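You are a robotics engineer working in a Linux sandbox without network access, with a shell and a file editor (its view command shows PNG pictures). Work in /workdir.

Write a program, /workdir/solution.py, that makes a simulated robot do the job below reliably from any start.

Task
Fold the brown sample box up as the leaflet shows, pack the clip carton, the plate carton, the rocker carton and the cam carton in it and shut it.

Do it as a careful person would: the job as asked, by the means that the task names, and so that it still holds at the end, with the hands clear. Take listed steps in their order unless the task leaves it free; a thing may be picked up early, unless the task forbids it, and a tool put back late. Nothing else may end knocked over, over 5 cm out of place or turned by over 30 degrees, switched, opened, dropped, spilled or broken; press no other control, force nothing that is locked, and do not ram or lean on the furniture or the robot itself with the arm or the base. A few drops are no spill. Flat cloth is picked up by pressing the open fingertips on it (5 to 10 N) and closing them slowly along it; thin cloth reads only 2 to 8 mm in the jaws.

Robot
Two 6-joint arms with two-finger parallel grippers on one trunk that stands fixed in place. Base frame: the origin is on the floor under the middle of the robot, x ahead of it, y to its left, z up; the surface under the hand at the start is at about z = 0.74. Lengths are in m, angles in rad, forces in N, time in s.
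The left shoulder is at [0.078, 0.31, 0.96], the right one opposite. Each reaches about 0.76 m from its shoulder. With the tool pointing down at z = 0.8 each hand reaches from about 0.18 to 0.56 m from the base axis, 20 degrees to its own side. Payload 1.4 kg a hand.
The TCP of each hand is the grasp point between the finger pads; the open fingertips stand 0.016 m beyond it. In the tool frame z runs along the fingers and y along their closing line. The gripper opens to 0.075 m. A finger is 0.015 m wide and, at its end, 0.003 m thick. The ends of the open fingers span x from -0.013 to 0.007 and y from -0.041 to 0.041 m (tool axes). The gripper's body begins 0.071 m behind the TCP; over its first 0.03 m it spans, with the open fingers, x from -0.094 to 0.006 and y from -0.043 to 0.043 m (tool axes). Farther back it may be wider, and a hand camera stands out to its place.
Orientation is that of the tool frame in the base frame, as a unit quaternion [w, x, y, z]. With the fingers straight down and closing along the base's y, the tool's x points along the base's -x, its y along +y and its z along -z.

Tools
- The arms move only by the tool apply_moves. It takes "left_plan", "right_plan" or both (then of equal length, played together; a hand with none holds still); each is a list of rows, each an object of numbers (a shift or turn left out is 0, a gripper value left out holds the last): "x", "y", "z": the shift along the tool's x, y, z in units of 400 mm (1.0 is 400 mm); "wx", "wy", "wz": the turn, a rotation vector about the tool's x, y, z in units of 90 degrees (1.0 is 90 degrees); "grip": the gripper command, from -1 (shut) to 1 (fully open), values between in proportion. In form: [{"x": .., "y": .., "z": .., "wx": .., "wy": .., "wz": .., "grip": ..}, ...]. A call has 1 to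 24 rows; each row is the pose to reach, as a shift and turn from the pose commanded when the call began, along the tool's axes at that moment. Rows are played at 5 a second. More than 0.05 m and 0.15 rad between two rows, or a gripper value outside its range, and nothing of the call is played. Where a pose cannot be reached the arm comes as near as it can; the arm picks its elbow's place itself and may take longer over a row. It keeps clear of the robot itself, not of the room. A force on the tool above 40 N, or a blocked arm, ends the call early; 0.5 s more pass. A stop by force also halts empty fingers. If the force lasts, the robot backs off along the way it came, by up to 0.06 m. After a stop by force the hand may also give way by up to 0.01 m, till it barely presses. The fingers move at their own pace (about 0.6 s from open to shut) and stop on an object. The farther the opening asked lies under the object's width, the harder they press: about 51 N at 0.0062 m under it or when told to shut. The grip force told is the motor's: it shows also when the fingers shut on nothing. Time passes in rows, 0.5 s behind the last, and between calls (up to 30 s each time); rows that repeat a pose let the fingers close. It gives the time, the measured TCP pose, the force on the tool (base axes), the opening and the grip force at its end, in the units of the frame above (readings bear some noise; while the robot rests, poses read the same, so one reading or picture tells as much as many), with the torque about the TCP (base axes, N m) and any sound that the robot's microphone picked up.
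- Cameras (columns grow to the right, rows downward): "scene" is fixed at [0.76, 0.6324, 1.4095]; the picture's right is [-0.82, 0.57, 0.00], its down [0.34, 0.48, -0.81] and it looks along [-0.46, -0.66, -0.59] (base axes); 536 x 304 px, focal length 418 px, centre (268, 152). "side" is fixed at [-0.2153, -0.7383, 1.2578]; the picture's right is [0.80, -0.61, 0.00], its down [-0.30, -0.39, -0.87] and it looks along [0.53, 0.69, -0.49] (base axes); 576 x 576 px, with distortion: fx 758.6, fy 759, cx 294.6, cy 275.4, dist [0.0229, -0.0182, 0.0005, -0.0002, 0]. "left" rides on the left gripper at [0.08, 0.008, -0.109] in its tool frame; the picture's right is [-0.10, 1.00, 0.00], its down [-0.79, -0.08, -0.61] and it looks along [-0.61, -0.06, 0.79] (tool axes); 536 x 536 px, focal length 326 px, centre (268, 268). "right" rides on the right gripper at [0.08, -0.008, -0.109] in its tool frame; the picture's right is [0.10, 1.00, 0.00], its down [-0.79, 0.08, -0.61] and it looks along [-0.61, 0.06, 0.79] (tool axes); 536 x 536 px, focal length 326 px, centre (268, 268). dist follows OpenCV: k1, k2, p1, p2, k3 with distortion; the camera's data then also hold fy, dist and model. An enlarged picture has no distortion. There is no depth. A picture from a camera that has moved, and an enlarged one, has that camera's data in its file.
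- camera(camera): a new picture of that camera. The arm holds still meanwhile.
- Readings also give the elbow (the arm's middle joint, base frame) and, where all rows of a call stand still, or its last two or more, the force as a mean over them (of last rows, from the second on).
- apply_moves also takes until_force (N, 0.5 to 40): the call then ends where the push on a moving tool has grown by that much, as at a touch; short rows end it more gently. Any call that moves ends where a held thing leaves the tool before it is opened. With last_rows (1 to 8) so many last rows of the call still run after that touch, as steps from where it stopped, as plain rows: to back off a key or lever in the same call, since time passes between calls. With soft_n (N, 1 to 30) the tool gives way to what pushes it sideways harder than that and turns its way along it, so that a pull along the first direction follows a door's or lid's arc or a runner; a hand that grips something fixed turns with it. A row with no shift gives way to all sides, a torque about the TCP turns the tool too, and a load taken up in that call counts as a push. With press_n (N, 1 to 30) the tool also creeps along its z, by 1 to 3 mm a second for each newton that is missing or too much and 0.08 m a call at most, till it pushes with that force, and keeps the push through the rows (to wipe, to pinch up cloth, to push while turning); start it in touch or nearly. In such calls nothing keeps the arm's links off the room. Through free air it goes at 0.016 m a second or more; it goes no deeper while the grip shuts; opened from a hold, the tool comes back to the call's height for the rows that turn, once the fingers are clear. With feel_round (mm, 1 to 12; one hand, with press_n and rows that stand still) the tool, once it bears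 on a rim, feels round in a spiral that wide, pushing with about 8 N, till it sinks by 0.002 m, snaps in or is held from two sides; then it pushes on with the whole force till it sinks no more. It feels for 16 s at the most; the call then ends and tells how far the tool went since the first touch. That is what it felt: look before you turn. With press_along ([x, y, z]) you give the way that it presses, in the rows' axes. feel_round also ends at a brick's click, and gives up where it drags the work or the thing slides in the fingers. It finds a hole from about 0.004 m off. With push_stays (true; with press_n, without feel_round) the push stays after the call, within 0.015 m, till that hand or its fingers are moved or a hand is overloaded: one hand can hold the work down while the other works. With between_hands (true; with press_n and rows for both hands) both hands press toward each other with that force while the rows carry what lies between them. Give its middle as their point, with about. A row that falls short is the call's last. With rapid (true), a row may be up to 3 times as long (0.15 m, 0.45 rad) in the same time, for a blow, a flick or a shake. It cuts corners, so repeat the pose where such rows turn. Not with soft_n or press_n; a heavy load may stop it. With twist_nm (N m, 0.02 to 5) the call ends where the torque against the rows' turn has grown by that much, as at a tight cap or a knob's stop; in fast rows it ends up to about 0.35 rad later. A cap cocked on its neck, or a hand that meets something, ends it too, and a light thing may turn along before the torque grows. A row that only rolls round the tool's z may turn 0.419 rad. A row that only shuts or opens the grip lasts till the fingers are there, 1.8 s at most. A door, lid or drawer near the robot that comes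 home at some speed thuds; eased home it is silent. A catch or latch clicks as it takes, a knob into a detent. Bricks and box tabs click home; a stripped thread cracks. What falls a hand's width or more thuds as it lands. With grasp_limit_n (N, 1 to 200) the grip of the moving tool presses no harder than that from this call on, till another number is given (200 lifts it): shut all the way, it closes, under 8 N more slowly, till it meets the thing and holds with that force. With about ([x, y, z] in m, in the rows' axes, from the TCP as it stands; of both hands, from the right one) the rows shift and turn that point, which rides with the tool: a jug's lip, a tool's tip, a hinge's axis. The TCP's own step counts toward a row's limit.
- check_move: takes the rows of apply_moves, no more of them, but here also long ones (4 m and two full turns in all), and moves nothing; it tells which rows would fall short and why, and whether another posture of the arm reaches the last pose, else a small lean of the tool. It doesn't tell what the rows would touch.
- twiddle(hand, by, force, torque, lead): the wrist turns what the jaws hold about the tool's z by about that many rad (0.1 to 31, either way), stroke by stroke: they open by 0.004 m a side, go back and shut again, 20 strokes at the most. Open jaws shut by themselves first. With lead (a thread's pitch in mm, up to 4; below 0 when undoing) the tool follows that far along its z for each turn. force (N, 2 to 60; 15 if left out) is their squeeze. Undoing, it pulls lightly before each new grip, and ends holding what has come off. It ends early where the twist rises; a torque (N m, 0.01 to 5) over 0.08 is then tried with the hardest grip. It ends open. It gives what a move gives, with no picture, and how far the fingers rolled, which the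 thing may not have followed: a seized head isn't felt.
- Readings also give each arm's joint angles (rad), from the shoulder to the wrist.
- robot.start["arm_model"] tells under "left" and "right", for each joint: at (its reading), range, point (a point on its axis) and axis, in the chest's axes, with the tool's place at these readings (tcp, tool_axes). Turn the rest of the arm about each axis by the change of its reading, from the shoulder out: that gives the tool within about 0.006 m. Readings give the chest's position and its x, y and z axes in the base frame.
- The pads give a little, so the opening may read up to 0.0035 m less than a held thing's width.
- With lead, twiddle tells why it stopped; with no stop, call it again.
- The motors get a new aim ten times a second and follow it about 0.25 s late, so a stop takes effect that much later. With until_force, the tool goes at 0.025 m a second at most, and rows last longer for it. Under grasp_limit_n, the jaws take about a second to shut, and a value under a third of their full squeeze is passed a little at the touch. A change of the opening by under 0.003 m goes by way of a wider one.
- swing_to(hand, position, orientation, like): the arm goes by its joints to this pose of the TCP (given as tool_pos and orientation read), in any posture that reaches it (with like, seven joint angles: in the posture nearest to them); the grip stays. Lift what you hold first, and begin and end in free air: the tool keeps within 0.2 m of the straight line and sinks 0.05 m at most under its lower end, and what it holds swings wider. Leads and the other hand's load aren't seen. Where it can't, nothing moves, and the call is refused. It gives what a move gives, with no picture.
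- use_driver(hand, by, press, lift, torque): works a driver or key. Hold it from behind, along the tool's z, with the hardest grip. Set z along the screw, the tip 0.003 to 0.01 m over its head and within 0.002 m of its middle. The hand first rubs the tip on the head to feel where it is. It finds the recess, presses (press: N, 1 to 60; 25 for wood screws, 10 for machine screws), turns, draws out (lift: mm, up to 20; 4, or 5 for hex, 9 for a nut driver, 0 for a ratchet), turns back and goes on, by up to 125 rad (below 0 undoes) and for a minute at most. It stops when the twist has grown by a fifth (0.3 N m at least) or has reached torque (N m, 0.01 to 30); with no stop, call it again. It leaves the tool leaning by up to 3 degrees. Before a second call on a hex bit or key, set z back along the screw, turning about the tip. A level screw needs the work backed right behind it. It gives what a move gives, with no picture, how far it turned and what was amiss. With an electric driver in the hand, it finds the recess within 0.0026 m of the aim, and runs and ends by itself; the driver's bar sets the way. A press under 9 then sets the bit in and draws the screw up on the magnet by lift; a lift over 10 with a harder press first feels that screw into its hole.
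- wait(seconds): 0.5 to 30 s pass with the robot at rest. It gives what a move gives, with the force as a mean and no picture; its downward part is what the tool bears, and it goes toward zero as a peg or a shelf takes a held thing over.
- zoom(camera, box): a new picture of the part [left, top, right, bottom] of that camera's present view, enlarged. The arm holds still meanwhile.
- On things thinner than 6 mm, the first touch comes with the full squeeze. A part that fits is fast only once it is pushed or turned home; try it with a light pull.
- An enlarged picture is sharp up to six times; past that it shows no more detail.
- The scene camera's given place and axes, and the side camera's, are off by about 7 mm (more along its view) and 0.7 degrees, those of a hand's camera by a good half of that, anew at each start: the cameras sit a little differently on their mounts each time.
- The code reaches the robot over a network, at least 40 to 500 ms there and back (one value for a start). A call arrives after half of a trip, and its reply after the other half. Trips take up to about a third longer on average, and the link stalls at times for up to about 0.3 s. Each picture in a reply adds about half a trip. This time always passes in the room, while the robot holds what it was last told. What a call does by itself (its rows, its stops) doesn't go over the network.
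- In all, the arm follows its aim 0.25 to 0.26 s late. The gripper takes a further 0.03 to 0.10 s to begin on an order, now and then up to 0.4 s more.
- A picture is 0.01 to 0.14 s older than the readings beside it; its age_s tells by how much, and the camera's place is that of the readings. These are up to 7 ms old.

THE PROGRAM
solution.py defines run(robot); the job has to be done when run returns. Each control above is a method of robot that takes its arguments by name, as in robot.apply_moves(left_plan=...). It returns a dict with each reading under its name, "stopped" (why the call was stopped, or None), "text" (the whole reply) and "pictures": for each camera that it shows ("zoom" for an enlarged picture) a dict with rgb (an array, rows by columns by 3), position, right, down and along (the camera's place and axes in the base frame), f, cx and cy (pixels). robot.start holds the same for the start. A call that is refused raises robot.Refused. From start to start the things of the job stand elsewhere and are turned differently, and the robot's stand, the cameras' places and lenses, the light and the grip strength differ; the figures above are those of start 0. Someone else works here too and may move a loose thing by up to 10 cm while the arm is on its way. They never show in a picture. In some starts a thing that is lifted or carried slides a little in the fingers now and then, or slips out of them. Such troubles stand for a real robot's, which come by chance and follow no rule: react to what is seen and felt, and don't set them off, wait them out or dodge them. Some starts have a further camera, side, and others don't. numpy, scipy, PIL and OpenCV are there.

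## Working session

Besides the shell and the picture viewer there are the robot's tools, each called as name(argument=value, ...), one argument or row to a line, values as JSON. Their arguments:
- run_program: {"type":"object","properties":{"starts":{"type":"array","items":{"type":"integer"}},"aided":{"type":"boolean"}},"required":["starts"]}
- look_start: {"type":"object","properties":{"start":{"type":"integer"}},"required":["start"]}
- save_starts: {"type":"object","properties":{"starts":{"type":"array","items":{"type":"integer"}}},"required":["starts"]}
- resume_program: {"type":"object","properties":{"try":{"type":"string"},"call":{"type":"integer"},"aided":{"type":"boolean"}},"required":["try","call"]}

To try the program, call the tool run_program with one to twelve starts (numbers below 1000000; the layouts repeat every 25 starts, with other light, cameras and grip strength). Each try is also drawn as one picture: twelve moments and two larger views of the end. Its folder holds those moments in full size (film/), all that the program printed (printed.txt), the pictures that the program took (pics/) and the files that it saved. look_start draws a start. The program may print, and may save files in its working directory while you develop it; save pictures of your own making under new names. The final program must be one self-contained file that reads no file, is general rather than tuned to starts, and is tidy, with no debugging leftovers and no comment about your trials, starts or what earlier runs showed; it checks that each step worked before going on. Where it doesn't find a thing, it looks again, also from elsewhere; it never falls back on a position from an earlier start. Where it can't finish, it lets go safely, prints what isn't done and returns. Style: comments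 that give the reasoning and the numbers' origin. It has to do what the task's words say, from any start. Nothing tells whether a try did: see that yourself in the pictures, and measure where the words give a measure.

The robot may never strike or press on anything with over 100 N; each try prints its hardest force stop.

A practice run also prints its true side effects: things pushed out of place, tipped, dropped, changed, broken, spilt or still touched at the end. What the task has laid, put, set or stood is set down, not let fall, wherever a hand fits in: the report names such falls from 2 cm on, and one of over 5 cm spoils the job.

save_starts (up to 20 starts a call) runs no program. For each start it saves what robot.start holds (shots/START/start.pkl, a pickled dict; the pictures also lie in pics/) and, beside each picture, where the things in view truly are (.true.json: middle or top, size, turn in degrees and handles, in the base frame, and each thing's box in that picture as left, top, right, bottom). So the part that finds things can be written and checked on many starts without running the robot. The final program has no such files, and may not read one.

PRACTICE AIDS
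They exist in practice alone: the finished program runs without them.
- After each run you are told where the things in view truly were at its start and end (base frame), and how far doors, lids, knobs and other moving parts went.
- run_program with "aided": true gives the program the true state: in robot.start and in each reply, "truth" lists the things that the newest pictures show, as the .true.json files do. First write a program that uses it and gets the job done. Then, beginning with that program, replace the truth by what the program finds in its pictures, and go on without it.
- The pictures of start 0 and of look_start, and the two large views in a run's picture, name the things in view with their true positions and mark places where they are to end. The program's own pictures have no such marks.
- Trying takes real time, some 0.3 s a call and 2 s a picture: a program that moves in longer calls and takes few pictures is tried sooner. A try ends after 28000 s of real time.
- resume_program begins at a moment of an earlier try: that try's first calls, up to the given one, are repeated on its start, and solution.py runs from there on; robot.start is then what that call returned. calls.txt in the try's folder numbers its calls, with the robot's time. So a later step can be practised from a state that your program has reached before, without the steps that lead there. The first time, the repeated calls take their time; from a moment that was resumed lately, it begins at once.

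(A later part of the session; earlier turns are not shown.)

```bash
cd /workdir && cat src/60_sight.py src/65_scene.py
```

```text
# ---------------------------------------------------------------- pictures

# Colours are told apart by two ratios that shade leaves alone: warm is ln(red / blue), and green is
# ln(green) less the mean of the other two. Both count from the blue table's, which takes a camera's cast out.
# Grey is then 0.35 warm and the card 0.8; the floor is as warm as the card, but 0.1 less green.
GREY = 0.35
FINGERTIP_ROW, PALM_ROW = 215, 380  # where the hand begins in its own camera's pictures


def ramp(values, low, high):
    return np.clip((values - low) / (high - low), 0, 1)


def sample(image, pixels):
    return ndimage.map_coordinates(image, [pixels[..., 1], pixels[..., 0]], order=1, output=np.float32)


def fill(mask, pixels, value=1):
    """Paint the convex hull of some pixels."""
    hull = cv2.convexHull(np.clip(pixels * 16, -1e6, 1e6).round().astype(np.int32))
    cv2.fillConvexPoly(mask, hull, value, shift=4)


class View:
    """A picture from a hand's camera, with the joint angles at which it was taken."""

    def __init__(self, arm, other, picture):
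        self.arm, self.q, self.camera = arm, arm.q, arm.camera_pose(arm.q)
        red, green, blue = cv2.split(np.log(cv2.GaussianBlur(picture["rgb"].astype(np.float32), (0, 0), 0.8) + 6))
        colours = np.array([red - blue, green - (red + blue) / 2, (red + green + blue) / 3])
        palm = np.median(colours[:, 440:500, 150:400], axis=(1, 2))
        table = np.abs(colours[0] - palm[0] + 0.42) < 0.2
        reference = np.median(colours[:, table], axis=1) if table.sum() > 5000 else palm + (-GREY, 0.04, 1)
        self.warm, self.green, self.light = colours - reference[:, None, None].astype(np.float32)
        self.free = self.unhidden(other)
        card = ramp(self.warm, 0.5, 0.65) * ramp(self.warm, 1.5, 1.3) * ramp(abs(self.green - 0.04), 0.12, 0.08)
        self.card = (2 * card - 1) * self.free
        self.table = (abs(self.warm) < 0.17) & (abs(self.green) < 0.07) & (self.light > -0.9)
        self.label = (self.warm > 0.15) & (self.warm < 0.6) & (abs(self.green + 0.03) < 0.15)

    def coloured(self, carton):
        return CARTON_COLOURS[carton](self.warm, self.green) & (self.free > 0)

    def sees(self, points):
        pixels, depths = self.arm.project(self.camera, points)
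        return (sample(self.free, pixels) > 0.99) & (depths > 0.05) & (unit(self.camera[:3, 3] - points)[:, 2] > 0.45)

    def pixels(self, points):
        return self.arm.project(self.camera, points)[0]

    def unhidden(self, other):
        """1 where the robot doesn't hide the table."""
        free, own = np.ones(self.warm.shape, np.uint8), self.arm.balls
        free[PALM_ROW:] = 0
        ring = np.array([heading(angle)[:2] for angle in range(0, 360, 30)])
        blots = [(own[finger], RADII[finger] + 0.004) for finger in np.arange(FINGERS.stop).reshape(2, -1)]
        blots += [(centre[None], radius + 0.015) for centre, radius in [*zip(other.balls, RADII), *zip(own[-6:], RADII[-6:])]]
        for centres, radii in blots:
            pixels, depths = self.arm.project(self.camera, centres)
            if depths.min() > 0.03:
                fill(free, (pixels[:, None] + (self.arm.focal * radii / depths)[:, None, None] * ring).reshape(-1, 2), 0)
        beam = np.array(list(itertools.product(*np.linspace(*BEAM, 12).T)))
        pixels, depths = self.arm.project(self.camera, beam)
        if depths.max() > 0.03:
            fill(free, pixels[depths > 0.03], 0)
        return free

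    def silhouette(self, solids, fine=1):
        """A mask of some convex solids, with so many cells to a pixel."""
        mask = np.zeros(np.multiply(self.free.shape, fine), np.uint8)
        for corners in solids:
            fill(mask, (self.pixels(corners) + 0.5) * fine - 0.5)
        return mask

    def covered(self, evidence, solids):
        """The sum of some evidence over what these solids would cover."""
        mask = self.silhouette(solids)
        return cv2.mean(evidence, mask)[0] * cv2.countNonZero(mask)

    def offset(self, solids, reach):
        """By how many pixels, up to reach, the card lies off these solids."""
        padded = np.pad(self.card[::2, ::2], reach // 2)
        scores = cv2.matchTemplate(padded, self.silhouette(solids)[::2, ::2].astype(np.float32), cv2.TM_CCORR)
        return 2.0 * (np.array(cv2.minMaxLoc(scores)[3]) - reach // 2)

    def match(self, box, folds, reach, shift=0):
        """Find the box's outline against the table, within reach pixels of where it is expected.

        Returns which of the EDGES were found, the pixels where, and the outline's normals there.
        """
        pixels, ahead = np.moveaxis(self.pixels(np.vstack(folded(box, folds, EDGES))).reshape(-1, 2, 2), 1, 0)
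        normals, mask = unit(ahead - pixels)[:, ::-1] * (1, -1), self.silhouette(folded(box, folds), 4)
        beside = np.array([sample(mask, (pixels + 0.5 + d * normals) * 4 - 0.5) for d in (-5, -0.4, 0.4, 5)]) > 0.5
        outward = beside[:2].any(0).astype(int) - beside[2:].any(0)
        which = np.flatnonzero(outward)
        pixels, normals = pixels[which] + shift, normals[which] * outward[which, None]
        steps = np.arange(-reach - 4, reach + 4.1, 0.5)
        across = pixels[:, None] + steps[:, None] * normals[:, None]
        warm, card = sample(self.warm, across), sample(self.card, across)
        i = np.arange(8, len(steps) - 8)
        plain = (card[:, i - 8] > 0) & (card[:, i - 5] > 0) & (card[:, i + 8] < -0.9) & (warm[:, i + 8] < 0.25)
        crossing = plain & (warm[:, i] >= 0.45) & (warm[:, i + 1] < 0.45)
        found = np.flatnonzero(crossing.any(1))
        j = i[np.where(crossing, np.abs(steps[i]), np.inf).argmin(1)][found]
        distance = steps[j] + 0.5 * (warm[found, j] - 0.45) / (warm[found, j] - warm[found, j + 1])
        return which[found], pixels[found] + distance[:, None] * normals[found], normals[found]


def rim_points(box, folds):
    return np.vstack(folded(box, folds, EDGES))[::2]


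def misfit(views, matches, points):
    """How many pixels these rim points lie off the places where they were found."""
    return np.concatenate([dot(view.pixels(points[which]) - pixels, normals)
                           for view, (which, pixels, normals) in zip(views, matches)])


def adjust(residuals, start, expected, spread, scale):
    """Robust least squares for numbers that are known beforehand to within a spread.

    Neighbouring edge points err alike, so about nine of them count as one measurement good to scale pixels.
    """
    x = (start - expected) / spread
    for _ in range(2):
        r = residuals(expected + x * spread)
        J = np.array([(residuals(expected + (x + step) * spread) - r) / 0.01 for step in 0.01 * np.eye(len(x))]).T
        change = np.zeros(len(x))
        for width in scale * np.array((8, 4, 2, 1.5, 1.5, 1.5)):
            weighted = J.T / (1 + ((r + J @ change) / width) ** 2) / (9 * scale ** 2)
            change = -np.linalg.solve(weighted @ J + np.eye(len(x)), weighted @ r + x)
        x = x + change
    return expected + x * spread


def calibrate(arms, views, matches, box, scale):
    """Fit both arms' errors and the flat blank's place to its outline in many views. Returns that place."""
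    def residuals(numbers):
        for arm, errors in zip(arms.values(), numbers[3:].reshape(2, 4, 6)):
            arm.set_errors(errors)
            own = [view for view in views if view.arm is arm]
            for view, camera in zip(own, arm.camera_pose(np.array([view.q for view in own]))):
                view.camera = camera
        return misfit(views, matches, apply(on_table(*numbers[:3]), rim))

    rim = rim_points(np.eye(4), FLAT)
    start = np.r_[place_of(box), np.ravel([arm.errors for arm in arms.values()])]
    best = adjust(residuals, start, np.r_[start[:3], np.tile(USUAL_ERRORS.ravel(), 2)],
                  np.r_[0.05, 0.05, 10, np.tile(ERROR_SPREAD.ravel(), 2)], scale)
    residuals(best)
    return on_table(*best[:3])


# ---------------------------------------------------------------- the table from above

CELL, CORNER = 0.005, np.array([-0.2, -0.9])
CELLS = np.moveaxis(np.indices((260, 370)), 0, -1) * CELL + CORNER


def from_above(views, image_of, height=0.0):
    """Each view's image of a level plane, as a map of CELLS, and where the view has that plane in clear sight."""
    points = np.c_[CELLS.reshape(-1, 2), np.full(CELLS.size // 2, TABLE + height)]
    seen = [view.sees(points) for view in views]
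    maps = [sample(np.float32(image_of(view)), view.pixels(points)) * sight for view, sight in zip(views, seen)]
    return np.reshape(maps, (-1, *CELLS.shape[:2])), np.reshape(seen, (-1, *CELLS.shape[:2]))


def cells_of(points):
    """Where points lie in such a map, as its column and row."""
    return ((points[..., :2] - CORNER) / CELL)[..., ::-1]


def footprint(solids):
    mask = np.zeros(CELLS.shape[:2], np.uint8)
    for corners in solids:
        fill(mask, cells_of(corners))
    return mask > 0


def distance_to(mask):
    return ndimage.distance_transform_edt(~mask) * CELL if mask.any() else np.ones(mask.shape)


def patches_of(mask, cells):
    """The connected parts of a mask that have so many cells at least."""
    labels, _ = ndimage.label(mask)
    return [labels == i for i, size in enumerate(np.bincount(labels.ravel())) if i and size >= cells]


def find_box(views, folds, yaws):
    """Where the box's shape covers the most card, and the share of that shape which is seen to be card."""
    maps, seen = from_above(views, lambda view: view.card, 0.005)
    card, best = (maps.sum(0) / np.maximum(seen.sum(0), 1)).astype(np.float32), (-1, None)
    for yaw in yaws:
        shape = footprint(folded(on_table(*CELLS[65, 65], yaw), folds))[:131, :131]
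        rim = (distance_to(shape) < 0.02) & ~shape
        scores = cv2.filter2D(card, -1, shape - 0.5 * rim, borderType=cv2.BORDER_CONSTANT) / (shape.sum() + 0.5 * rim.sum())
        if scores.max() > best[0]:
            best = scores.max(), on_table(*CELLS.reshape(-1, 2)[scores.argmax()], yaw)
    return best[::-1]


class Unknown:
    """Stands for the ground until it has been seen: anything ahead may be as tall as the leaflet."""

    @staticmethod
    def distance(points):
        return np.maximum(points[..., 2] - TABLE - Ground.LEAFLET_HEIGHT, 0.3 - points[..., 0])


class Ground:
    """The table's outline and the things on it that are to stay as they are."""

    LEAFLET_HEIGHT, LEAFLET_LEAN, CLUTTER_HEIGHT = 0.27, 33, 0.035

    def __init__(self, views, box, own_things):
        maps, seen = from_above(views, lambda view: view.table)
        share = maps.sum(0) / np.maximum(seen.sum(0), 1)
        table = ndimage.binary_opening(share > 0.25, iterations=2)
        outline = footprint([CELLS[sum(patches_of(table, 150), np.zeros_like(table))]])
        self.inside = distance_to(~outline) - distance_to(outline)
        foreign = (self.inside > 0.015) & seen.any(0) & (distance_to(footprint(own_things)) > 0.02)
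        clutter = foreign & (share < 0.3)
        large = sorted(patches_of(clutter, 400), key=lambda patch: cdist(CELLS[patch], [box[:2, 3]]).min())
        self.to_clutter, self.to_tall = distance_to(clutter), distance_to(sum(large[1:], np.zeros_like(table)))
        self.leaflets = [self.foot_of(CELLS[patch], box) for patch in large[:1]]

    @staticmethod
    def foot_of(cells, box):
        """The frame and the length of the leaflet's foot: its longest straight border that faces the box."""
        feet = []
        for angle in range(-90, 90):
            behind, along = ((cells - box[:2, 3]) @ heading(a)[:2] for a in (angle, angle + 90))
            border = along[behind < behind.min() + 0.02]
            middle = (behind.min(), (border.min() + border.max()) / 2, 0)
            feet.append((len(border) * (behind.min() > 0), on_table(*box[:2, 3], angle) @ pose(p=middle), np.ptp(border)))
        return max(feet, key=lambda foot: foot[0])[1:]

    def on_table(self, points):
        """How far points lie inside the table's outline."""
        return sample(self.inside, cells_of(points))

    def clearance(self, points):
        """How far points on the table lie from all that stands on it."""
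        return sample(self.to_clutter, cells_of(points))

    def distance(self, points):
        """How far points in the air lie from it. The leaflet leans back; other large things count as upright."""
        height = points[..., 2] - TABLE
        distance = np.minimum(np.maximum(self.clearance(points), height - self.CLUTTER_HEIGHT),
                              np.maximum(sample(self.to_tall, cells_of(points)), height - self.LEAFLET_HEIGHT))
        for foot, length in self.leaflets:
            x, y, _ = np.moveaxis(apply(inv(foot), points), -1, 0)
            before = height * sin(self.LEAFLET_LEAN) - x * cos(self.LEAFLET_LEAN)
            beside, above = abs(y) - length / 2 - 0.01, height - self.LEAFLET_HEIGHT
            distance = np.minimum(distance, np.maximum.reduce([before, beside, above]))
        return distance


# ---------------------------------------------------------------- the cartons

CARTON_COLOURS = {
    "clip carton": lambda warm, green: (warm > 1.25) & (green > 0.22),  # yellow
    "plate carton": lambda warm, green: (warm < -0.27) & (green < 0.08),  # blue
    "rocker carton": lambda warm, green: (warm > 0.9) & (green < -0.28),  # red
    "cam carton": lambda warm, green: (warm < 0.5) & (green > 0.17),  # green
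}


def climb(score, start, steps, rounds):
    """The numbers near a start that score best, by ever finer steps along each."""
    best, value = np.array(start, float), score(start)
    for fineness in 0.5 ** np.arange(rounds).repeat(2):
        for step in np.vstack([np.diag(steps), -np.diag(steps)]) * fineness:
            while (better := score(best + step)) > value:
                best, value = best + step, better
    return best, value


def hulls_of(mask):
    """The convex hulls of a mask's patches, with those that nearly touch taken as one."""
    labels, hulls = ndimage.label(ndimage.maximum_filter(mask, 5))[0] * mask, np.zeros(mask.shape, np.uint8)
    for i in np.flatnonzero(np.bincount(labels.ravel())[1:] > 20) + 1:
        fill(hulls, np.argwhere(labels == i)[:, ::-1])
    return hulls


def fit_carton(views, name, near):
    """How well a carton of this colour matches the views near a point (1 at best), and its pose."""
    def corners(place, swollen=1):
        return [apply(on_table(*place), CARTON_CORNERS * swollen)]

    def score(place):
        return sum(view.covered(image, corners(place)) for view, image in zip(views, evidence))

    views = [view for view in views if view.sees(corners((*near, 0))[0]).mean() > 0.7]
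    views = sorted(views, key=lambda view: np.linalg.norm(view.camera[:3, 3] - (*near, TABLE)))[:4]
    if not views:
        return 0.0, None
    hulls = [hulls_of(view.coloured(name)) for view in views]
    # The label's coloured border is too thin to show from afar, so white beside a hull counts nearly as much.
    evidence = [np.float32(np.where(hull, 1, np.where(view.label, 0.8, -1))) * view.free for view, hull in zip(views, hulls)]
    place, _ = max((climb(score, (*near, yaw), (0.008, 0.008, 12), 5) for yaw in range(0, 180, 45)), key=lambda fit: fit[1])
    area = sum(view.covered(view.free, corners(place)) for view in views) + 1
    own, around = (sum(view.covered(hull, corners(place, swollen)) for view, hull in zip(views, hulls))
                   for swollen in (1, (1.6, 1.8, 1)))
    return min(score(place) - 2 * (around - own), 1.5 * own) / area, on_table(*place)


def find_carton(views, name):
    """The pose of a carton, wherever these views show it; None if they don't."""
    maps, seen = from_above(views, lambda view: view.coloured(name), CARTON[2] / 2 * MM)
    likely = ndimage.gaussian_filter(maps.sum(0) / np.maximum(seen.sum(0), 1), 3)
    peaks = np.argwhere((likely > 0.1) & (likely == ndimage.maximum_filter(likely, 15)))
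    fits = [fit_carton(views, name, CELLS[tuple(peak)]) for peak in peaks]
    return max(fits + [(0.52, None)], key=lambda fit: fit[0])[1]
# ---------------------------------------------------------------- looking

def lookouts(arm):
    """Some thousand postures from which a hand's camera looks down at the table."""
    low, high = (-1.3, -0.6, 0.6, math.pi - 1.1, -0.8, -1.9), (1.3, 1.3, 2.7, math.pi + 0.5, 0.8, 1.9)
    q = np.random.default_rng(0).uniform(low, high, (30000, 6))
    q[:, 3] -= q[:, 1] + q[:, 2]  # what was drawn is the hand's whole pitch
    x, _, z = chain(arm.side, q)[2][:, :3, 3].T
    return q[(joint_room(q) > 0.1) & (x > 0.2) & (z > TABLE + 0.1) & (z < TABLE + 0.42)]


class Scene:
    """What is known of the things on the table."""

    def __init__(self):
        self.ground, self.box, self.folds, self.cartons = Unknown, on_table(0.4, 0, 0), dict(FLAT), {}

    @property
    def packed(self):
        """The cartons that lie in the box, with their poses in its frame."""
        local = {name: inv(self.box) @ carton for name, carton in self.cartons.items()}
        return {name: T for name, T in local.items() if self.folds["front wall"] > 80 and abs(T[:2, 3]).max() < HALF_BASE * MM}

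    def move_box(self, box):
        self.cartons.update({name: box @ T for name, T in self.packed.items()})
        self.box = box


class Eyes:
    """Takes the hands' cameras to where they see best, and keeps the scene up to date."""

    def __init__(self, mover):
        self.mover, self.arms, self.scene = mover, mover.arms, mover.scene
        self.lookouts = {side: lookouts(arm) for side, arm in self.arms.items()}

    def picture(self, side):
        picture = self.mover.rig.call("camera", camera=side)["pictures"][side]
        return View(self.arms[side], self.arms[OTHER[side]], picture)

    def in_sight(self, side, points):
        """For each lookout: which points it has in the clear part of its picture, and where its camera is."""
        arm = self.arms[side]
        cameras = arm.camera_pose(self.lookouts[side])
        pixels, depths = arm.project(cameras, points)
        aside, row = abs(pixels[..., 0] - arm.centre[0]), pixels[..., 1]
        steep = unit(cameras[:, None, :3, 3] - points)[..., 2] > 0.5
        return (depths > 0.1) & (aside < 255) & (row > 12) & (row < FINGERTIP_ROW + aside / 4) & steep, cameras[:, :3, 3]

    def look_from(self, side, merits, target=None):
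        """A view from the best lookout that the arm can get to."""
        postures = self.lookouts[side][np.argsort(-merits)[:1500]]
        postures = postures[self.mover.planner.free_room(side, postures, FULL_GAP, alone=True) > 0.025]
        for q in postures[:20]:
            try:
                needed = balls(side, np.linspace(self.arms[side].q, q, 5)[1:], FULL_GAP)
                if target is not None:
                    needed = np.vstack([needed, needed[-1:] + 0.7 * (target - needed[-1, 0])])
                self.mover.make_room(OTHER[side], needed)
                self.mover.swing(side, q)
                return self.picture(side)
            except Setback:
                self.mover.let_go()
        raise Setback(f"the {side} camera can't get a view")

    def survey(self):
        """Views that together cover all within reach."""
        spots = np.array([(x, y, TABLE) for x in np.arange(0.2, 0.9, 0.05) for y in np.arange(-0.7, 0.75, 0.05)])
        spots = spots[np.hypot(spots[:, 0], np.maximum(abs(spots[:, 1]) - 0.25, 0)) < 0.87]
        views, wanted = [], np.ones(len(spots))
        for side in SIDES * 3:
            self.mover.rig.set_grip(side, 4)
            sight = self.in_sight(side, spots)[0]
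            views.append(self.look_from(side, sight @ wanted))
            wanted *= 1 - 0.8 * sample(views[-1].free, views[-1].pixels(spots))
        return views

    def align(self, views, matches):
        """Take the newest views into the calibration, first roughly and then ever more finely."""
        scene, new = self.scene, views[len(matches):]
        for reach in (24, 12, 5, 3):
            shifts = [view.offset(folded(scene.box, FLAT), 80) if reach == 24 else 0 for view in new]
            found = [view.match(scene.box, FLAT, reach, shift) for view, shift in zip(new, shifts)]
            scene.box = calibrate(self.arms, views, matches + found, scene.box, reach / 6)
        matches += found

    def get_bearings(self):
        """Find the blank and the table, and learn the arms' errors from many views of the blank."""
        scene, views, matches = self.scene, self.survey(), []
        scene.box, share = find_box(views, FLAT, range(-110, 70, 6))
        if share < 0.3:
            raise Setback("the blank is not in sight")
        self.align(views, matches)
        scene.ground = Ground(views, scene.box, folded(scene.box, FLAT))
        rim = np.vstack(folded(scene.box, FLAT))[::3]
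        for side in SIDES:
            sight, places = self.in_sight(side, rim[rim[:, 0] > 0.17])
            good = np.minimum(sight.mean(1), 0.6) * 20 - 10 * np.maximum(places[:, 2] - TABLE - 0.3, 0)
            for _ in range(10):
                # The less a posture is like the earlier ones, the more it tells.
                novelty = cdist(self.lookouts[side], [view.q for view in views if view.arm.side == side], "seuclidean",
                                V=self.lookouts[side].var(0)).min(1)
                views.append(self.look_from(side, good + novelty))
                self.align(views, matches)
        matches = [view.match(scene.box, FLAT, 3) for view in views]
        scene.box = calibrate(self.arms, views, matches, scene.box, 0.5)
        scene.cartons = {name: carton for name in CARTON_COLOURS if (carton := find_carton(views, name)) is not None}
        own_things = folded(scene.box, FLAT) + [apply(carton, CARTON_CORNERS) for carton in scene.cartons.values()]
        scene.ground = Ground(views, scene.box, own_things)

    def views_of(self, points):
        """Ever more views of some points, each from another direction."""
        middle, views = points.mean(0), []
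        sights = {side: self.in_sight(side, points) for side in SIDES}
        while True:
            merits = {}
            for side, (sight, places) in sights.items():
                earlier = [-Z] + [unit(view.camera[:3, 3] - middle) for view in views]
                novelty = np.minimum(cdist(unit(places - middle), earlier).min(1), 0.7)
                travel = abs(self.lookouts[side] - self.arms[side].q).max(1)
                merits[side] = 10 * sight.mean(1) + 4 * novelty - 8 * np.linalg.norm(places - middle, axis=1) - 0.2 * travel
            side = max(SIDES, key=lambda side: merits[side].max())
            views.append(self.look_from(side, merits[side], middle))
            yield views

    def look_at_box(self, name, earlier):
        scene = self.scene
        half = ("lid" in name or "back" in name)
        points = np.vstack([corners for panel, corners in zip(PANELS, folded(scene.box, scene.folds))
                            if panel == name or ("lid" in panel if "lid" in name else "side" in panel or "front" in panel)])
        for views in itertools.islice(self.views_of(points[::3]), 2):
            pass
        self.track(views, name, earlier)
        self.note_cartons(views)

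    def note_cartons(self, views):
        """Bring up to date the cartons whose places these views show."""
        for name, carton in list(self.scene.cartons.items()):
            if name not in self.scene.packed:
                score, found = fit_carton(views, name, carton[:2, 3])
                if score > 0.52:
                    self.scene.cartons[name] = found

    def look_at_carton(self, name):
        near = self.scene.cartons.pop(name)
        for views in itertools.islice(self.views_of(apply(near, CARTON_CORNERS * (3, 4, 1))), 3):
            found = find_carton(views, name)
            if found is not None:
                self.scene.cartons[name] = found
                return
```

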